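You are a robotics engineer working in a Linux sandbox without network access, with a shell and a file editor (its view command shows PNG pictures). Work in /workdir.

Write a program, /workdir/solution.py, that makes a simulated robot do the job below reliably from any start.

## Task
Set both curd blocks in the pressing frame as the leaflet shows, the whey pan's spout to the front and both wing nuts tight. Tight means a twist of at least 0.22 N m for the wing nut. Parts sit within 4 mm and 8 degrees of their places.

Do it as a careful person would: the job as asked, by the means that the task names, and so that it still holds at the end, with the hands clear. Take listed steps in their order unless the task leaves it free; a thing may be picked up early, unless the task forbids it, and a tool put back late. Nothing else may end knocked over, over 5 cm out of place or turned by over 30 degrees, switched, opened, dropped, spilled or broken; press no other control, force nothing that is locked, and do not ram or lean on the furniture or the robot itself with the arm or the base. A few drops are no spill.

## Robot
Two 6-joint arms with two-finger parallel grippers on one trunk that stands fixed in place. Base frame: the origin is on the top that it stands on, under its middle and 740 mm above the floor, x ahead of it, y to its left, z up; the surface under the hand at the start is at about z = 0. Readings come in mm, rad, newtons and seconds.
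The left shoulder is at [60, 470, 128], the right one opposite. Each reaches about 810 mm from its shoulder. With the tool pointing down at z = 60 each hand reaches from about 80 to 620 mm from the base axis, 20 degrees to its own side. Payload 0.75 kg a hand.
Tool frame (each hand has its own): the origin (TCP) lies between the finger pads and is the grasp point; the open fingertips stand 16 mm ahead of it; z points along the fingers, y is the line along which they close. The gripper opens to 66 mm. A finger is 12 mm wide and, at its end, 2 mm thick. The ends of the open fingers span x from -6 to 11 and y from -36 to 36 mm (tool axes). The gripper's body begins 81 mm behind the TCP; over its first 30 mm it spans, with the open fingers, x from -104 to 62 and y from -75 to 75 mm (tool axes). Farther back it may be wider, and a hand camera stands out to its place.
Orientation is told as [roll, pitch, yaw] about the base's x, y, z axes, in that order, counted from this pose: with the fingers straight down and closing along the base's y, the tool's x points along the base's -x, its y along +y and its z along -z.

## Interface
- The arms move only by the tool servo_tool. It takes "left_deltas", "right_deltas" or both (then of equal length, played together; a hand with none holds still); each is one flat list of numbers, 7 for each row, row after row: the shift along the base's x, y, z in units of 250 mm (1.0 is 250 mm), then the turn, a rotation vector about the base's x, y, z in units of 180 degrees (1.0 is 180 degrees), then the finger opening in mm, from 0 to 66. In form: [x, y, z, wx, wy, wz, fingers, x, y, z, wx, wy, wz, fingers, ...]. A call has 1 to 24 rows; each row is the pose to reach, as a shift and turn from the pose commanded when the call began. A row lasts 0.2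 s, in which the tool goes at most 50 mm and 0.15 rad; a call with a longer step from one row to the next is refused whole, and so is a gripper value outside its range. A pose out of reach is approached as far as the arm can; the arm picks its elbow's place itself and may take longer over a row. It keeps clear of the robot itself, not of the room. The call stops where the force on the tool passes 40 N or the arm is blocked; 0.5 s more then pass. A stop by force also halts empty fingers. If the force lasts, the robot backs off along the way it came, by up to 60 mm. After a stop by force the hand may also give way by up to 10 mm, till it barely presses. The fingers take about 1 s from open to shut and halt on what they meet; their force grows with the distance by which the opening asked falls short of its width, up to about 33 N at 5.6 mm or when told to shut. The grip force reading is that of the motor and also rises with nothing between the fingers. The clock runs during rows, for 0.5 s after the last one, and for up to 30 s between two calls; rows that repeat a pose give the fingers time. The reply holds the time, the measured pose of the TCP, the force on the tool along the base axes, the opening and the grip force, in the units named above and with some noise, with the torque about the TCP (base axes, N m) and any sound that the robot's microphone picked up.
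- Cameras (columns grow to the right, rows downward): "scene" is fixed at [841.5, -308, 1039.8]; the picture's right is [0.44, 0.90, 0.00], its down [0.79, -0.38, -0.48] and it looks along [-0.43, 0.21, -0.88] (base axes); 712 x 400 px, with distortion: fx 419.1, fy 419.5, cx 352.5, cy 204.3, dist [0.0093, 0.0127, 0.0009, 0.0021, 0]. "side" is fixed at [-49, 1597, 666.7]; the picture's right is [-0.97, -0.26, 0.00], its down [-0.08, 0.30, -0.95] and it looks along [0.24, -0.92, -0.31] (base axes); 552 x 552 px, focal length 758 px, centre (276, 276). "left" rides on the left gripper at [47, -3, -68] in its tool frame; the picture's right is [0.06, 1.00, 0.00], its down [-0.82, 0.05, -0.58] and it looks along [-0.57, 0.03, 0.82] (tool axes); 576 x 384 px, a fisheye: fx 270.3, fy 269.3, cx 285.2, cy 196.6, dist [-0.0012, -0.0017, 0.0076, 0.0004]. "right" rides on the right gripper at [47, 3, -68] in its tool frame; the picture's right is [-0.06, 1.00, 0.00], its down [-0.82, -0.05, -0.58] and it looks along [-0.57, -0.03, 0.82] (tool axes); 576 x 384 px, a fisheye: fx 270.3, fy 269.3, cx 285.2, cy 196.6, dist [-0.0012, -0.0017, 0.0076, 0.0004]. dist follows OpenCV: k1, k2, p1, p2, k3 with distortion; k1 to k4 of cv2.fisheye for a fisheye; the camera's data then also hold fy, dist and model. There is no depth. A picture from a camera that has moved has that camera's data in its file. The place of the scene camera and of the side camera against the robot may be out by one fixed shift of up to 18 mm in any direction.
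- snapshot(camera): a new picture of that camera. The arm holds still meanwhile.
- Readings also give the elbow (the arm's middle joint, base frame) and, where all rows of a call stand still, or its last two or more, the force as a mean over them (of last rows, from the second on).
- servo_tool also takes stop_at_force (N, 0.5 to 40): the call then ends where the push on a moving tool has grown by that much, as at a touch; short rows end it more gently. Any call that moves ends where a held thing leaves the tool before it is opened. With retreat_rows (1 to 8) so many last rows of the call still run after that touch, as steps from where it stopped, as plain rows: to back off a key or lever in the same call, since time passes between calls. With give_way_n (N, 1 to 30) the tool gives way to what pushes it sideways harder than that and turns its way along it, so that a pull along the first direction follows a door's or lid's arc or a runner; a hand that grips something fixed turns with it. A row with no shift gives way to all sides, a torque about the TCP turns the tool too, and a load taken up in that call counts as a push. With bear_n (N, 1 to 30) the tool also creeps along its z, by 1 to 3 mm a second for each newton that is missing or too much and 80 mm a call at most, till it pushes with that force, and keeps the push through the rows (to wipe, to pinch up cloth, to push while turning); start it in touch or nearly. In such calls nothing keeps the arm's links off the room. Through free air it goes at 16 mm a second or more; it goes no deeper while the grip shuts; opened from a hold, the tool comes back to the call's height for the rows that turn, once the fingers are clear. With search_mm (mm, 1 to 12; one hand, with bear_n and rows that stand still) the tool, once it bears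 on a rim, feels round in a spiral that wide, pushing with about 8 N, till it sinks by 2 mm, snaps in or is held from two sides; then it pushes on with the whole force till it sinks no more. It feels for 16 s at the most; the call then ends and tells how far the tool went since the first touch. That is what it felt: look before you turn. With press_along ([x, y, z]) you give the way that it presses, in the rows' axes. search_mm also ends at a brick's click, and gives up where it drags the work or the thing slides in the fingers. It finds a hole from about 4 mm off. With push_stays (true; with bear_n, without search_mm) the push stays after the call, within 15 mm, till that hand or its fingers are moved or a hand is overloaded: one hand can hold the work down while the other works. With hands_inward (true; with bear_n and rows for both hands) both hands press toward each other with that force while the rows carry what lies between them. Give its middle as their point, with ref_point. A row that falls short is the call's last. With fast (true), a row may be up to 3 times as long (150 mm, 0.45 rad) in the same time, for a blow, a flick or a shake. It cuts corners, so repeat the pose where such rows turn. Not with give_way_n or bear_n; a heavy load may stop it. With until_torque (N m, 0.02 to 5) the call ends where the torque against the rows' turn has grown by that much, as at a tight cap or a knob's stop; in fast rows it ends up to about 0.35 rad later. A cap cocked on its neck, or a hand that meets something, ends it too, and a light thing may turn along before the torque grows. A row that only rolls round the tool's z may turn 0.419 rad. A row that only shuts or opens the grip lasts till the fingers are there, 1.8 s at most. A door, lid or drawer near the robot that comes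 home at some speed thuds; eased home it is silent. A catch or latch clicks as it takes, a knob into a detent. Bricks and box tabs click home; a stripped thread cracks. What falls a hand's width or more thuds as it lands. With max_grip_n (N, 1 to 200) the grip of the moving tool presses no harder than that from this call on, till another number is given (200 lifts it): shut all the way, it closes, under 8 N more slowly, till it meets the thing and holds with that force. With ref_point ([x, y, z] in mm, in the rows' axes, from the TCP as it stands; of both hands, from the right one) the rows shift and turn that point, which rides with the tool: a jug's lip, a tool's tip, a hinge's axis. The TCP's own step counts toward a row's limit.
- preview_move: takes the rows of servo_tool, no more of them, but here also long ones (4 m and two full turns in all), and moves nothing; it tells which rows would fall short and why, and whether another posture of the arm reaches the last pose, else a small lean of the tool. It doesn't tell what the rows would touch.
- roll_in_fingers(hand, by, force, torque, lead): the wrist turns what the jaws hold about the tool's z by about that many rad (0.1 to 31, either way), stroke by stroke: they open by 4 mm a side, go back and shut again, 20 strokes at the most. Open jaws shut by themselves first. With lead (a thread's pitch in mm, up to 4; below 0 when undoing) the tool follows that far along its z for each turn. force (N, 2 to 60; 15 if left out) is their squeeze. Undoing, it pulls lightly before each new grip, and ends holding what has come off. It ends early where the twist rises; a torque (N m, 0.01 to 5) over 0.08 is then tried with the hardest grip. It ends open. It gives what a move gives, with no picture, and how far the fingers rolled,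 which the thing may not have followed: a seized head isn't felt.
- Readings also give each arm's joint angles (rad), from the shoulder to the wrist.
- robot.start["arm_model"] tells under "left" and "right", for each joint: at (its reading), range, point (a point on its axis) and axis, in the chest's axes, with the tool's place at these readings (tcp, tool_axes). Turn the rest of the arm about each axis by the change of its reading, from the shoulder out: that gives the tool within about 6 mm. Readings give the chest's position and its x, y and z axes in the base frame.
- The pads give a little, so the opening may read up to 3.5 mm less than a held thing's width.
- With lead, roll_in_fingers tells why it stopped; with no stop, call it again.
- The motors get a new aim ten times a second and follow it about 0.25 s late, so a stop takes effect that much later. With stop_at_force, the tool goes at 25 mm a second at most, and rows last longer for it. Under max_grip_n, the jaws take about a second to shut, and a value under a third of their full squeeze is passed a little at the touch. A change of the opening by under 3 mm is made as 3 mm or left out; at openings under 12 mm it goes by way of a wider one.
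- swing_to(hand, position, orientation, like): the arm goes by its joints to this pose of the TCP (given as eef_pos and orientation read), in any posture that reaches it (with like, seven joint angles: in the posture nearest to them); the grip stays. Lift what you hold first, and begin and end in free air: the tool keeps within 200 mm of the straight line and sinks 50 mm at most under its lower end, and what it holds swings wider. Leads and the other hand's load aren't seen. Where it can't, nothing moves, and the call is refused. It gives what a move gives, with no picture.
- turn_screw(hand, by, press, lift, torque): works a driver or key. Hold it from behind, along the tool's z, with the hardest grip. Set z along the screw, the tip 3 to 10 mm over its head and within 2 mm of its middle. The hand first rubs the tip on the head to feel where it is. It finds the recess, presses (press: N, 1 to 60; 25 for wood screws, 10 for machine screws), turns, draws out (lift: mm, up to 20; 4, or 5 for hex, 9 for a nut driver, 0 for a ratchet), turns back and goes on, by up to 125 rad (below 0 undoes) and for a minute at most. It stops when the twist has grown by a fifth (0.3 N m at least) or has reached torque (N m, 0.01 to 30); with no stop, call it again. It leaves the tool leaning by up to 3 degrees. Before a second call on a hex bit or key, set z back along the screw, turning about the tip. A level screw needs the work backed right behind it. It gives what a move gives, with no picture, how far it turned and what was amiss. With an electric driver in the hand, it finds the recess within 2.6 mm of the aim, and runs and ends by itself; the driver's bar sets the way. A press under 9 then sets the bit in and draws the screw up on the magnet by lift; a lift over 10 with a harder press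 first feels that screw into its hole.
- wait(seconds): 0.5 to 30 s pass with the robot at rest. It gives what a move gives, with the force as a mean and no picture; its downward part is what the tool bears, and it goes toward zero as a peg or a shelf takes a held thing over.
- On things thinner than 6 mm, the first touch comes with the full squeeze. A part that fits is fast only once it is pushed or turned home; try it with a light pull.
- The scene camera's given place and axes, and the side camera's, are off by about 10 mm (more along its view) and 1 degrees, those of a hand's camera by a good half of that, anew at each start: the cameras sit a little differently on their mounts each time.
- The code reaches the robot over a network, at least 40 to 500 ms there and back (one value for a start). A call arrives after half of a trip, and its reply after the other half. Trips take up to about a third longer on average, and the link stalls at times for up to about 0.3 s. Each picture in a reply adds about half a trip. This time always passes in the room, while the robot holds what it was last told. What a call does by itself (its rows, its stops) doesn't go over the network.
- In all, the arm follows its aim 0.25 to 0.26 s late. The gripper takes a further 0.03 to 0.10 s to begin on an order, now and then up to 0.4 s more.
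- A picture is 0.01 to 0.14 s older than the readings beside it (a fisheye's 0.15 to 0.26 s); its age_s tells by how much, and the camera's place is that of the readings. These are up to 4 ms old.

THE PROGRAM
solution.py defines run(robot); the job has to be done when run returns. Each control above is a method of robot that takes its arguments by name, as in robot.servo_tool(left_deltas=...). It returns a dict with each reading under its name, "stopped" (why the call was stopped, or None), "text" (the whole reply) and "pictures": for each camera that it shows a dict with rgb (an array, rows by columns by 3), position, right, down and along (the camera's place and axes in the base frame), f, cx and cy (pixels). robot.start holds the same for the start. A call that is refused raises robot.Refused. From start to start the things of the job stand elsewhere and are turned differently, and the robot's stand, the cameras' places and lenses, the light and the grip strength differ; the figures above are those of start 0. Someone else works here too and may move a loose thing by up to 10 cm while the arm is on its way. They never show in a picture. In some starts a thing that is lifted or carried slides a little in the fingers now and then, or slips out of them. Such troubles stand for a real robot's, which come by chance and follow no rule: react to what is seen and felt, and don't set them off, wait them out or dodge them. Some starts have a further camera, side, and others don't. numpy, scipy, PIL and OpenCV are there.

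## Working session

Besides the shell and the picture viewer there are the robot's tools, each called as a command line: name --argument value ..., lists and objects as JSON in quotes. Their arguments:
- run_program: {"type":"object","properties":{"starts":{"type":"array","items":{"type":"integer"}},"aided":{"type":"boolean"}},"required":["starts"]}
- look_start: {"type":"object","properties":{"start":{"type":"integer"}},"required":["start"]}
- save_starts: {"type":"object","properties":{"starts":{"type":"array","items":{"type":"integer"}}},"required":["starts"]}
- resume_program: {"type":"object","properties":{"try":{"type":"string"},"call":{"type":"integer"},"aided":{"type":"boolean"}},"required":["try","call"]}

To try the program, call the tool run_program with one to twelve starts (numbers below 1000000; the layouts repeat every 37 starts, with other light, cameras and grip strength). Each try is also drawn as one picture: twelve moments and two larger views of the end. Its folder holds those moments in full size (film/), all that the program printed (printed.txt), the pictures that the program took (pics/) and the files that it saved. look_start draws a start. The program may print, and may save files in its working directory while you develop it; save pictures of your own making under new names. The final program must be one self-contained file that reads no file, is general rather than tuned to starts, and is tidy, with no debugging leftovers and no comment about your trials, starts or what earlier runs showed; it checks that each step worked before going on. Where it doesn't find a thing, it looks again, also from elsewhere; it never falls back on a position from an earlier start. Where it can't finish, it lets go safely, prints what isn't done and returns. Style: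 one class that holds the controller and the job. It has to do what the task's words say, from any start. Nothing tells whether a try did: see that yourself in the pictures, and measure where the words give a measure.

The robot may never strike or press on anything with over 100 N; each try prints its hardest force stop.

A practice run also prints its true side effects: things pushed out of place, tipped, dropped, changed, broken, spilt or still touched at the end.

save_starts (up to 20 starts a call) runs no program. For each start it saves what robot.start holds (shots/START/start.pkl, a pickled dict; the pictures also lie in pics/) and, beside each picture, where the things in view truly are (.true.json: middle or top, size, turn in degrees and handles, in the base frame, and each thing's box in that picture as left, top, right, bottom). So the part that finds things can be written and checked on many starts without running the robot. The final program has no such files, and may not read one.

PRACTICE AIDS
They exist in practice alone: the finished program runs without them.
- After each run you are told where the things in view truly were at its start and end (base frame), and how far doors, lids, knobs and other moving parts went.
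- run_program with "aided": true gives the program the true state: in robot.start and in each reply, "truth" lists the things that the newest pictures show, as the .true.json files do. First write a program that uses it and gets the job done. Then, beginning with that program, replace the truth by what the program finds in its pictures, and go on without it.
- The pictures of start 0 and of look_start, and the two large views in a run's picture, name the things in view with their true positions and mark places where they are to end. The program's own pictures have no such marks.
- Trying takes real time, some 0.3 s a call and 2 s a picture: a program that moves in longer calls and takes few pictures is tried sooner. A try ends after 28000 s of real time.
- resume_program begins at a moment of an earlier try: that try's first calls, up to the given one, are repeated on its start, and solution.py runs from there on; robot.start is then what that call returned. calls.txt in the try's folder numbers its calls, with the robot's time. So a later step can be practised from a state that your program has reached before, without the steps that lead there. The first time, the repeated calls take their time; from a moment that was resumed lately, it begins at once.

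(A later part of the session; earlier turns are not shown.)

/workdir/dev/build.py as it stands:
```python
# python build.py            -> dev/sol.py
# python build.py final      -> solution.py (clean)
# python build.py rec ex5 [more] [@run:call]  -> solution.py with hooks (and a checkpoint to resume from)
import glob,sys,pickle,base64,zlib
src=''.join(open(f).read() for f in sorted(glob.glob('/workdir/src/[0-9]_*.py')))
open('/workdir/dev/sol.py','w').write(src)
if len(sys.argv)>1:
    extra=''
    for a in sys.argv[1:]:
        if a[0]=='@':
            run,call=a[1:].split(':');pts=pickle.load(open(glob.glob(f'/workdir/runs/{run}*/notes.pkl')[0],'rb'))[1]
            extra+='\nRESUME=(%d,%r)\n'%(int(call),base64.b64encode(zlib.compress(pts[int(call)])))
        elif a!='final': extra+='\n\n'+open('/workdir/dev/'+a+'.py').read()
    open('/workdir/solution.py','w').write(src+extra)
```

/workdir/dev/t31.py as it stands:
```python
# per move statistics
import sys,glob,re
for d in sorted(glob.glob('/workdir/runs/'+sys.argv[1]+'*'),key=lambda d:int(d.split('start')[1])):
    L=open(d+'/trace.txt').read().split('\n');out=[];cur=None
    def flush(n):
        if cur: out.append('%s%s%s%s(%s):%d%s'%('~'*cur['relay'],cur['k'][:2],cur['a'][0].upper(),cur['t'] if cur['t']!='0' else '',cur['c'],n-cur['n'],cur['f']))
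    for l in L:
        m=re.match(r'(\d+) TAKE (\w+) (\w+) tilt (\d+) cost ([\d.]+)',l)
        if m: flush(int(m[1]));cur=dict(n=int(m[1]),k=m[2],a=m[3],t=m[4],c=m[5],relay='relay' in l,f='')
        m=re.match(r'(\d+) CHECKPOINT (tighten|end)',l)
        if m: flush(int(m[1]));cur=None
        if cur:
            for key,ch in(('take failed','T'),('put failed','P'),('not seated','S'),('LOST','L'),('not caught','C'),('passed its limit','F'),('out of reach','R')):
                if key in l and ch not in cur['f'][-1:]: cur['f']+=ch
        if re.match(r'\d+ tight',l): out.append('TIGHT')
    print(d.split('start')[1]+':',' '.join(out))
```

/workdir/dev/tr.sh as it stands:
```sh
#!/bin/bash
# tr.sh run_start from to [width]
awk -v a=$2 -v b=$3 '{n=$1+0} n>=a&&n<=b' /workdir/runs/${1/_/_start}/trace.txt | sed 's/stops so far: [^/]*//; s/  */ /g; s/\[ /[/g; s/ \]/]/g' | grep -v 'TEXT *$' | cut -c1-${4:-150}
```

run_program --starts '[87,123,124,160,89,85]'

```text
start 87: the program ran to its end; ended at 1745 s after 792 calls; force stops 0; side effects: none; picture: runs/043_start87/film.png
truly, at the start (base frame, mm): whey pan middle [175.0, 181.0, 9.0], turned -56.0 degrees; mould guide middle [359.0, 224.0, 15.0], turned -78.0 degrees; baby mould middle [549.0, -352.0, 33.0], turned -85.0 degrees; curd block middle [511.0, -159.0, 23.0], turned -107.0 degrees; mould follower middle [284.0, -47.0, 18.0], turned -110.0 degrees; press spring middle [183.0, -280.0, 20.0], turned 28.0 degrees; spring pad middle [303.0, 398.0, 9.0], turned -13.0 degrees; baby mould middle [290.0, -499.0, 33.0], turned -136.0 degrees; curd block middle [410.0, -310.0, 23.0], turned 177.0 degrees; mould follower middle [246.0, -165.0, 18.0], turned -154.0 degrees; press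 spring middle [232.0, -334.0, 20.0], turned -46.0 degrees; spring pad middle [376.0, 461.0, 9.0], turned -100.0 degrees; pressing bar middle [535.0, 201.0, 9.0], turned -87.0 degrees; wing nut middle [319.0, -327.0, 13.0], turned -22.0 degrees; wing nut middle [315.0, -415.0, 13.0], turned -85.0 degrees
truly, at the end (base frame, mm): whey pan middle [353.0, -39.0, 29.0], turned -90.0 degrees; mould guide middle [370.0, -39.0, 39.0], turned 91.0 degrees; baby mould middle [370.0, 8.0, 57.0], turned -41.0 degrees; curd block middle [369.0, 7.0, 51.0], turned -78.0 degrees; mould follower middle [370.0, 9.0, 92.0], turned -79.0 degrees; press spring middle [370.0, 10.0, 106.0], turned 27.0 degrees; spring pad middle [370.0, -88.0, 127.0], turned 136.0 degrees; baby mould middle [371.0, -88.0, 57.0], turned -79.0 degrees; curd block middle [369.0, -89.0, 51.0], turned -171.0 degrees; mould follower middle [370.0, -88.0, 92.0], turned -169.0 degrees; press spring middle [371.0, -87.0, 106.0], turned -30.0 degrees; spring pad middle [368.0, 10.0, 127.0], turned 170.0 degrees; pressing bar middle [371.0, -40.0, 146.0], turned -90.0 degrees; wing nut middle [370.0, 68.0, 167.0], turned 124.0 degrees; wing nut middle [370.0, -148.0, 167.0], turned 8.0 degrees
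calls 792 cpu 78 15 2

start 123: the program ran to its end; ended at 1255 s after 727 calls; force stops 0; side effects: none; picture: runs/043_start123/film.png
truly, at the start (base frame, mm): whey pan middle [279.0, 220.0, 9.0], turned -98.0 degrees; mould guide middle [425.0, 185.0, 15.0], turned -87.0 degrees; baby mould middle [322.0, -375.0, 33.0], turned 106.0 degrees; curd block middle [332.0, -294.0, 23.0], turned -83.0 degrees; mould follower middle [509.0, -29.0, 18.0], turned -60.0 degrees; press spring middle [295.0, -220.0, 20.0], turned -36.0 degrees; spring pad middle [117.0, 6.0, 9.0], turned 123.0 degrees; baby mould middle [551.0, -481.0, 33.0], turned 159.0 degrees; curd block middle [414.0, -365.0, 23.0], turned -87.0 degrees; mould follower middle [272.0, -26.0, 18.0], turned 134.0 degrees; press spring middle [324.0, -449.0, 20.0], turned -61.0 degrees; spring pad middle [458.0, 355.0, 9.0], turned -14.0 degrees; pressing bar middle [528.0, 195.0, 9.0], turned -93.0 degrees; wing nut middle [143.0, -204.0, 13.0], turned -112.0 degrees; wing nut middle [238.0, -233.0, 13.0], turned -82.0 degrees; leaflet middle [682.0, -99.0, 133.0], turned -93.0 degrees
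truly, at the end (base frame, mm): whey pan middle [353.0, -40.0, 29.0], turned -90.0 degrees; mould guide middle [370.0, -40.0, 39.0], turned 89.0 degrees; baby mould middle [371.0, 8.0, 57.0], turned 134.0 degrees; curd block middle [372.0, 7.0, 51.0], turned -66.0 degrees; mould follower middle [369.0, -89.0, 92.0], turned -121.0 degrees; press spring middle [370.0, -88.0, 106.0], turned -49.0 degrees; spring pad middle [369.0, -89.0, 127.0], turned -177.0 degrees; baby mould middle [369.0, -88.0, 57.0], turned -170.0 degrees; curd block middle [369.0, -90.0, 51.0], turned -56.0 degrees; mould follower middle [370.0, 8.0, 92.0], turned 179.0 degrees; press spring middle [370.0, 9.0, 106.0], turned -17.0 degrees; spring pad middle [370.0, 10.0, 127.0], turned -43.0 degrees; pressing bar middle [370.0, -41.0, 146.0], turned -90.0 degrees; wing nut middle [370.0, 68.0, 167.0], turned 90.0 degrees; wing nut middle [370.0, -148.0, 167.0], turned 9.0 degrees
calls 727 cpu 74 15 2

start 124: the program ran to its end; ended at 1533 s after 703 calls; force stops 0; side effects: none; picture: runs/043_start124/film.png
truly, at the start (base frame, mm): whey pan middle [175.0, 181.0, 9.0], turned -56.0 degrees; mould guide middle [359.0, 224.0, 15.0], turned -78.0 degrees; baby mould middle [549.0, -352.0, 33.0], turned -85.0 degrees; curd block middle [511.0, -159.0, 23.0], turned -107.0 degrees; mould follower middle [284.0, -47.0, 18.0], turned -110.0 degrees; press spring middle [183.0, -280.0, 20.0], turned 28.0 degrees; spring pad middle [303.0, 398.0, 9.0], turned -13.0 degrees; baby mould middle [290.0, -499.0, 33.0], turned -136.0 degrees; curd block middle [410.0, -310.0, 23.0], turned 177.0 degrees; mould follower middle [246.0, -165.0, 18.0], turned -154.0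 degrees; press spring middle [232.0, -334.0, 20.0], turned -46.0 degrees; spring pad middle [376.0, 461.0, 9.0], turned -100.0 degrees; pressing bar middle [535.0, 201.0, 9.0], turned -87.0 degrees; wing nut middle [319.0, -327.0, 13.0], turned -22.0 degrees; wing nut middle [315.0, -415.0, 13.0], turned -85.0 degrees
truly, at the end (base frame, mm): whey pan middle [353.0, -40.0, 29.0], turned -90.0 degrees; mould guide middle [371.0, -39.0, 39.0], turned 90.0 degrees; baby mould middle [370.0, 8.0, 57.0], turned -41.0 degrees; curd block middle [370.0, -88.0, 51.0], turned -92.0 degrees; mould follower middle [371.0, 8.0, 92.0], turned -77.0 degrees; press spring middle [371.0, 9.0, 106.0], turned 27.0 degrees; spring pad middle [369.0, -87.0, 127.0], turned 137.0 degrees; baby mould middle [370.0, -88.0, 57.0], turned -78.0 degrees; curd block middle [371.0, 8.0, 51.0], turned -154.0 degrees; mould follower middle [369.0, -88.0, 92.0], turned -170.0 degrees; press spring middle [369.0, -87.0, 106.0], turned -30.0 degrees; spring pad middle [370.0, 10.0, 127.0], turned 170.0 degrees; pressing bar middle [371.0, -40.0, 146.0], turned -90.0 degrees; wing nut middle [370.0, 68.0, 167.0], turned -89.0 degrees; wing nut middle [370.0, -148.0, 167.0], turned 9.0 degrees
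calls 703 cpu 69 15 2

start 160: the program ran to its end; ended at 1312 s after 759 calls; force stops 0; side effects: none; picture: runs/043_start160/film.png
truly, at the start (base frame, mm): whey pan middle [279.0, 220.0, 9.0], turned -98.0 degrees; mould guide middle [425.0, 185.0, 15.0], turned -87.0 degrees; baby mould middle [322.0, -375.0, 33.0], turned 106.0 degrees; curd block middle [332.0, -294.0, 23.0], turned -83.0 degrees; mould follower middle [509.0, -29.0, 18.0], turned -60.0 degrees; press spring middle [295.0, -220.0, 20.0], turned -36.0 degrees; spring pad middle [117.0, 6.0, 9.0], turned 123.0 degrees; baby mould middle [551.0, -481.0, 33.0], turned 159.0 degrees; curd block middle [414.0, -365.0, 23.0], turned -87.0 degrees; mould follower middle [272.0, -26.0, 18.0], turned 134.0 degrees; press spring middle [324.0, -449.0, 20.0], turned -61.0 degrees; spring pad middle [458.0, 355.0, 9.0], turned -14.0 degrees; pressing bar middle [528.0, 195.0, 9.0], turned -93.0 degrees; wing nut middle [143.0, -204.0, 13.0], turned -112.0 degrees; wing nut middle [238.0, -233.0, 13.0], turned -82.0 degrees; leaflet middle [682.0, -99.0, 133.0], turned -93.0 degrees
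truly, at the end (base frame, mm): whey pan middle [354.0, -39.0, 29.0], turned -90.0 degrees; mould guide middle [370.0, -40.0, 39.0], turned 90.0 degrees; baby mould middle [369.0, 8.0, 57.0], turned 134.0 degrees; curd block middle [369.0, 6.0, 51.0], turned -71.0 degrees; mould follower middle [370.0, -88.0, 92.0], turned -121.0 degrees; press spring middle [370.0, -89.0, 106.0], turned -66.0 degrees; spring pad middle [370.0, -89.0, 127.0], turned -178.0 degrees; baby mould middle [370.0, -87.0, 57.0], turned -171.0 degrees; curd block middle [368.0, -87.0, 51.0], turned -54.0 degrees; mould follower middle [371.0, 9.0, 92.0], turned 179.0 degrees; press spring middle [370.0, 9.0, 106.0], turned -18.0 degrees; spring pad middle [370.0, 10.0, 127.0], turned -45.0 degrees; pressing bar middle [371.0, -39.0, 146.0], turned -90.0 degrees; wing nut middle [370.0, 68.0, 167.0], turned 91.0 degrees; wing nut middle [370.0, -148.0, 167.0], turned 7.0 degrees
calls 759 cpu 83 15 2

start 89: the program ran to its end; ended at 1339 s after 761 calls; force stops 0; side effects: none; picture: runs/043_start89/film.png
truly, at the start (base frame, mm): whey pan middle [223.0, 217.0, 9.0], turned -95.0 degrees; mould guide middle [408.0, 348.0, 15.0], turned -103.0 degrees; baby mould middle [558.0, -265.0, 33.0], turned 170.0 degrees; curd block middle [480.0, -153.0, 23.0], turned 133.0 degrees; mould follower middle [465.0, -40.0, 18.0], turned -156.0 degrees; press spring middle [140.0, -310.0, 20.0], turned 44.0 degrees; spring pad middle [251.0, 481.0, 9.0], turned -119.0 degrees; baby mould middle [232.0, -355.0, 33.0], turned -169.0 degrees; curd block middle [405.0, -256.0, 23.0], turned -124.0 degrees; mould follower middle [129.0, -10.0, 18.0], turned -164.0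 degrees; press spring middle [286.0, 32.0, 20.0], turned 12.0 degrees; spring pad middle [590.0, 356.0, 9.0], turned -81.0 degrees; pressing bar middle [512.0, 220.0, 9.0], turned -93.0 degrees; wing nut middle [243.0, -165.0, 13.0], turned -91.0 degrees; wing nut middle [347.0, -170.0, 13.0], turned -84.0 degrees
truly, at the end (base frame, mm): whey pan middle [353.0, 60.0, 29.0], turned -90.0 degrees; mould guide middle [370.0, 60.0, 39.0], turned -91.0 degrees; baby mould middle [371.0, 107.0, 57.0], turned -112.0 degrees; curd block middle [370.0, 109.0, 51.0], turned -154.0 degrees; mould follower middle [370.0, 12.0, 92.0], turned 99.0 degrees; press spring middle [370.0, 11.0, 106.0], turned -124.0 degrees; spring pad middle [369.0, 10.0, 127.0], turned -45.0 degrees; baby mould middle [370.0, 12.0, 57.0], turned -49.0 degrees; curd block middle [371.0, 12.0, 51.0], turned -92.0 degrees; mould follower middle [371.0, 108.0, 92.0], turned -150.0 degrees; press spring middle [370.0, 108.0, 106.0], turned 116.0 degrees; spring pad middle [370.0, 109.0, 127.0], turned -110.0 degrees; pressing bar middle [370.0, 60.0, 146.0], turned -90.0 degrees; wing nut middle [370.0, -48.0, 167.0], turned 17.0 degrees; wing nut middle [370.0, 168.0, 167.0], turned 99.0 degrees
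calls 761 cpu 80 15 2

start 85: the program ran to its end; ended at 1141 s after 660 calls; force stops 0; side effects: none; picture: runs/043_start85/film.png
truly, at the start (base frame, mm): whey pan middle [235.0, 253.0, 9.0], turned -88.0 degrees; mould guide middle [374.0, 296.0, 15.0], turned -91.0 degrees; baby mould middle [445.0, 20.0, 33.0], turned -172.0 degrees; curd block middle [419.0, -232.0, 23.0], turned -79.0 degrees; mould follower middle [448.0, -112.0, 18.0], turned -103.0 degrees; press spring middle [363.0, -468.0, 20.0], turned 160.0 degrees; spring pad middle [263.0, 387.0, 9.0], turned -97.0 degrees; baby mould middle [423.0, -311.0, 33.0], turned 0.0 degrees; curd block middle [310.0, -337.0, 23.0], turned -58.0 degrees; mould follower middle [126.0, -341.0, 18.0], turned 158.0 degrees; press spring middle [474.0, -377.0, 20.0], turned 46.0 degrees; spring pad middle [228.0, -21.0, 9.0], turned -179.0 degrees; pressing bar middle [454.0, 285.0, 9.0], turned -91.0 degrees; wing nut middle [176.0, -90.0, 13.0], turned -111.0 degrees; wing nut middle [112.0, -240.0, 13.0], turned -77.0 degrees; leaflet middle [620.0, -54.0, 133.0], turned -90.0 degrees
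truly, at the end (base frame, mm): whey pan middle [303.0, 10.0, 29.0], turned -90.0 degrees; mould guide middle [320.0, 10.0, 39.0], turned -90.0 degrees; baby mould middle [320.0, -38.0, 57.0], turned 175.0 degrees; curd block middle [320.0, -38.0, 51.0], turned -58.0 degrees; mould follower middle [321.0, 59.0, 92.0], turned -80.0 degrees; press spring middle [319.0, -38.0, 106.0], turned -140.0 degrees; baby mould middle [321.0, 58.0, 57.0], turned 29.0 degrees; curd block middle [319.0, 57.0, 51.0], turned -25.0 degrees; mould follower middle [320.0, -37.0, 92.0], turned -141.0 degrees; press spring middle [321.0, 58.0, 106.0], turned 94.0 degrees; spring pad middle [319.0, -39.0, 127.0], turned -133.0 degrees; pressing bar middle [320.0, 11.0, 146.0], turned -90.0 degrees; wing nut middle [320.0, 118.0, 167.0], turned -88.0 degrees; wing nut middle [320.0, -98.0, 167.0], turned 19.0 degrees
calls 660 cpu 67 15 2
```

```bash
cd /workdir/dev; python t31.py 043
```

```text
85: paL8(1.3):22 guL(0.1):12L guL8(0.5):21 moR16(0.3):25 moL16(0.3):22 cuR16(1.8):25 cuR(1.0):12L cuR8(1.5):20 foR16(0.9):23 foR8(0.8):22 spR16(0.7):23 spR(0.1):27 paL(0.1):22 paR16(0.6):22 baL8(0.6):63 nuR(0.1):26 TIGHT nuL(0.8):31 TIGHT TIGHT
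87: ~foR(0.0):21 paL16(2.0):30 guL24(1.1):74 moR8(0.3):33 moR8(0.1):32 cuR16(1.6):20 cuR(1.0):20 foR16(0.7):27 foR(0.4):30 spR16(0.3):20 spR(0.0):21 paL16(0.5):28 paL32(1.3):28 baL32(1.5):65 nuR(0.1):33 TIGHT ~nuR(0.1):21 nuL(0.5):30 TIGHT TIGHT
89: paL8(1.3):20 guL(0.1):29 moR32(1.0):31 moR32(1.1):26 ~cuR(0.0):22 cuL(1.0):27 cuR16(1.9):27 foL(0.4):27 foR24(1.4):31 spL(0.6):27 spR16(0.7):24 paL(0.2):22 paL16(0.7):38 baL8(0.3):56 nuR(1.0):34 TIGHT ~nuR(0.2):24 nuL(0.2):39 TIGHT TIGHT
123: paL16(1.8):6T paL16(2.4):36 guL24(1.0):30 moR16(0.3):26 moR8(0.1):23 cuR16(1.6):25 cuR(1.0):26 foR16(0.8):27 foR24(1.1):25 spR16(0.3):29 spR(0.1):26 paL16(0.5):24 paR8(0.4):24 baL24(1.5):54 nuR(0.1):34 TIGHT ~nuR(0.0):20 nuL(0.5):36 TIGHT TIGHT
124: ~foR(0.0):21 paL16(2.0):31 guL24(1.1):27 moR8(0.2):24 moR8(0.1):26 cuR16(1.6):6T cuR16(1.6):24 cuR(1.2):20 foR16(0.7):21 foR(0.4):27 spR16(0.3):22 spR(0.1):20 paL16(0.5):24 paL32(1.3):36 baL32(1.5):43 nuR(0.1):26 TIGHT ~nuR(0.1):21 nuL(0.4):30 TIGHT TIGHT
160: paL16(1.8):35 guL24(1.0):36 moR16(0.3):36 moR8(0.1):26 cuR16(1.6):24 cuR(1.0):22 foR16(0.8):29 foR24(1.1):28 spR16(0.3):25 spR(0.1):22 paL16(0.5):35 paR8(0.4):27 baL24(1.5):64 nuR(0.1):30 TIGHT ~nuR(0.0):23 nuL(0.5):46 TIGHT TIGHT
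```

```bash
cd /workdir/dev; grep -n -E 'CHECKPOINT (pad|bar)' ../runs/043_start85/trace.txt; a=$(grep -m1 'CHECKPOINT pad' ../runs/043_start85/trace.txt | cut -d' ' -f1); b=$(grep -m1 'CHECKPOINT bar' ../runs/043_start85/trace.txt | cut -d' ' -f1); ./tr.sh 043_85 $a $b 120 | grep -E 'TAKE|look' | sed 's/inhand.*|/|/' | awk '/TAKE/{print p; print} {p=$0} END{print p}'; ./tr.sh 043_85 650 660 170 | grep look; for s in 123 160; do echo == $s; grep -A8 -E 'TAKE follower.*\[27[0-9]' ../runs/043_start$s/trace.txt | sed 's/  */ /g' | cut -c1-150; done
```

```text
239:282 CHECKPOINT pad
258:304 CHECKPOINT pad
278:326 CHECKPOINT bar
 282 look r spring sup 0.98 rel [-0.6 -0.4 -0.] lean 0.2 yaw 0.0 | fr96 pa88 ba100 gu70 mo76 mo71 fo94 fo82 sp98 sp97 pa
282 TAKE pad left tilt 0 cost 0.1 lean 0 to 0 [268.5 384.1 -0.]
 304 look l pad sup 0.85 rel [-0.5 -0. -0.1] lean 0.1 yaw -0.0 | fr99 pa89 ba100 gu75 mo86 mo89 fo86 fo87 sp95 sp100 pa9
304 TAKE pad right tilt 16 cost 0.6 lean 0 to 0 [228.9 -23.4 -0.1]
 326 look r pad sup 0.82 rel [-0.1 -0.9 -0.2] lean 0.2 yaw 0.0 | fr99 pa91 ba100 gu71 mo81 mo58 fo100 fo89 sp95 sp97 pa8
326 TAKE bar left tilt 8 cost 0.6 lean 0 to 0 [459.5 280.6 -0.]
326 TAKE bar left tilt 8 cost 0.6 lean 0 to 0 [459.5 280.6 -0.]
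 657 look r nut sup 0.95 rel [0.2 0. -9.6] lean 0.0 yaw -71.7 | fr98 pa96 ba99 gu64 mo85 mo66 fo67 sp100 pa96 nu95
== 123
200 TAKE follower right tilt 16 cost 0.8 lean 0 to 0 [271.5 -26.1 0. ]
 202 look r follower sup 0.90 rel [-100.3 -33.9 -74.6] lean 0.5 yaw 0.8 | fr78 pa82 ba100 gu86 mo76 mo76 fo90 fo94 sp98
 204 look r follower sup 1.00 rel [-100.6 -33.8 -74.6] lean 0.5 yaw 0.7 | fr90 pa65 gu86 mo55 mo57 fo100 fo96 sp100
 205 glide err [ 0.3 -0.8 0.6] [-0.2 0.2 -0.2] F [0.6 1.4 2. ] w 32.9 
 206 glide err [ 0.1 -0.7 0.5] [-0.1 0.2 -0.3] F [1.9 1.2 2.2] w 32.9 
 207 fingers 0 -> 18.5 F [0.7 0.7 6.7]
 208 glide err [1.2 0.1 0. ] [ 0. -0. -0.1] F [-1.4 -6.3 -1.4] w 18.5 
 209 glide err [-0.4 -0.3 -1.1] [-0. 0.1 0. ] F [ 0.2 -0.2 -3.1] w 18.5 
 210 look r follower sup 0.99 rel [-107.7 -30.2 -45.5] lean 2.4 yaw 0.7 inhand [ 1. -0. -0.2] [0.1 2.6 0.2] | fr95 pa87 gu85 mo65 fo99 fo97 sp94
== 160
208 TAKE follower right tilt 16 cost 0.8 lean 0 to 0 [272. -25. 0.]
 210 look r follower sup 0.90 rel [-97.2 -33.6 -74.3] lean 0.4 yaw 0.8 | fr75 pa67 gu89 mo72 mo86 fo90 fo100 sp100
 212 look r follower sup 0.99 rel [-97.6 -33.7 -74.3] lean 0.4 yaw 0.7 | fr85 pa73 gu90 mo61 mo87 fo99 fo100 sp100 pa93
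 213 glide err [-1. 0.2 0.3] [-0.1 0.2 -0.2] F [0.7 0.6 2.3] w 33.6 
 214 fingers 0 -> 18.7 F [1.2 2.2 7.9]
 215 glide err [1.6 2.1 1.1] [ 0.2 0.1 -0.1] F [ 3.1 6.4 -1. ] w 18.7 
 216 glide err [-1. 0.9 0. ] [0.1 0.1 0.2] F [-0.5 -0.2 -3.2] w 18.7 
 217 look r follower sup 1.00 rel [-105.9 -30.7 -42.9] lean 1.6 yaw 0.9 inhand [ 1.9 0.3 -0.4] [ 0.2 1.9 -0. ] | fr89 pa97 gu95 mo63 mo83 fo100 fo98 s
217 PUT [-20.8 17.6 -6.4 6.4]
```

View /workdir/runs/043_start85/film.png

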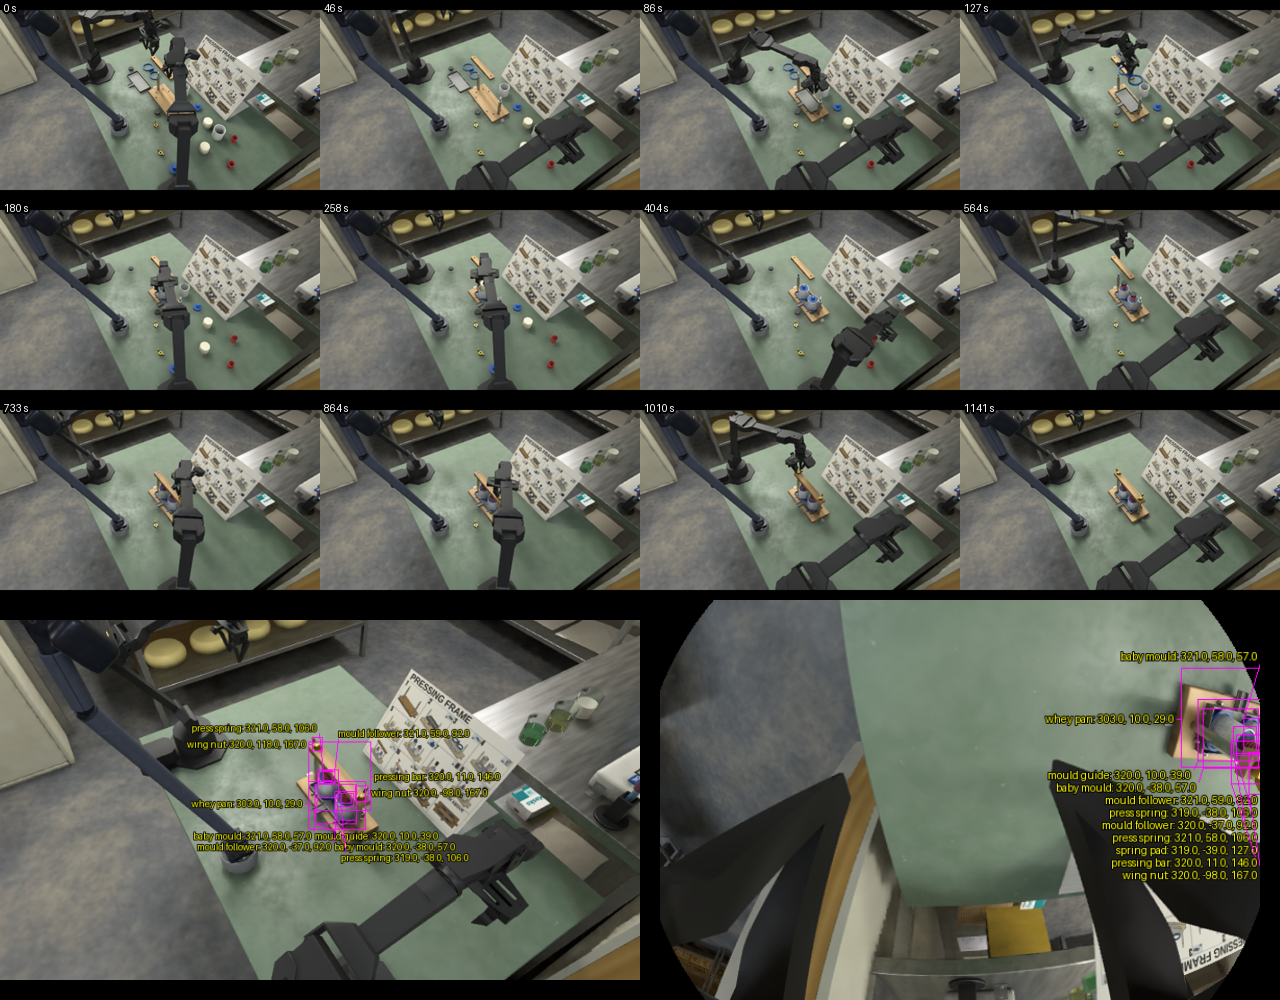

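```bash
cd /workdir/dev; ./tr.sh 043_85 500 660 200 | grep 'look l' | sed 's/ rel.*|/ |/' | sed -n '1,3p;$p'; n=$(./tr.sh 043_85 500 660 200 | grep 'look l' | tail -1 | awk '{print $1}'); python look.py 043_85 $n 657; cp -r ../src ../tmp/src_v7; python build.py final; cd ..; wc -l solution.py; awk 'length>100' solution.py | wc -l; grep -c -E 'pickle|truth|open\(' solution.py
```

```text
 516 look l nut sup 0.77 | fr81 pa59 ba96 gu75 mo70 mo94 fo94 fo62 sp96 sp82 pa91 pa74 nu77
 518 look l nut sup 0.79 | fr66 pa47 gu67 mo40 mo87 nu79
 523 look l nut sup 0.97 | fr49 pa49 gu68 mo55 nu97
 639 look l nut sup 0.85 | fr99 pa87 ba99 gu83 mo99 fo100 nu85
2065 solution.py
0
0
```

View /workdir/tmp/look.png

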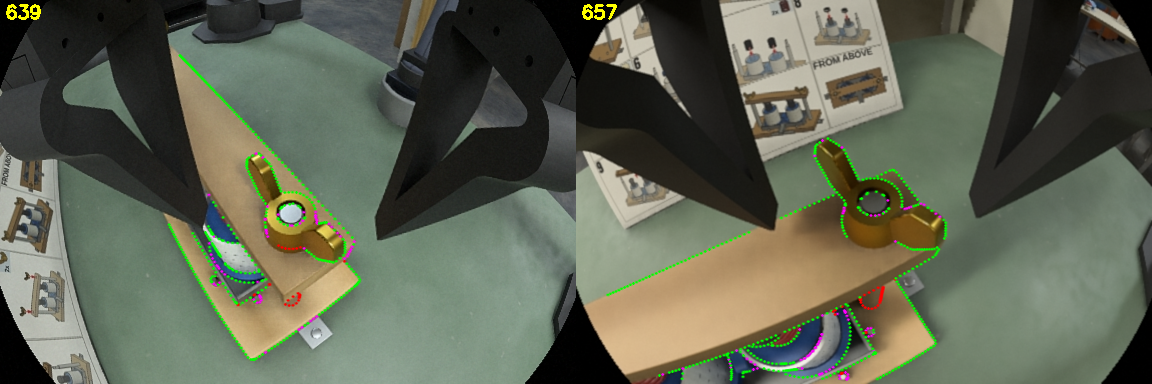

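```bash
cd /workdir; ls -la solution.py; wc -l solution.py; python -c "import ast;ast.parse(open('solution.py').read())"; ls runs | tail -5; grep -n "open(\|pickle\|truth\|np.load\|imwrite" solution.py | head
```

```text
-rw-r--r-- 1 agent agent 104936 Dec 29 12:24 solution.py
2065 solution.py
043_start124
043_start160
043_start85
043_start87
043_start89
```

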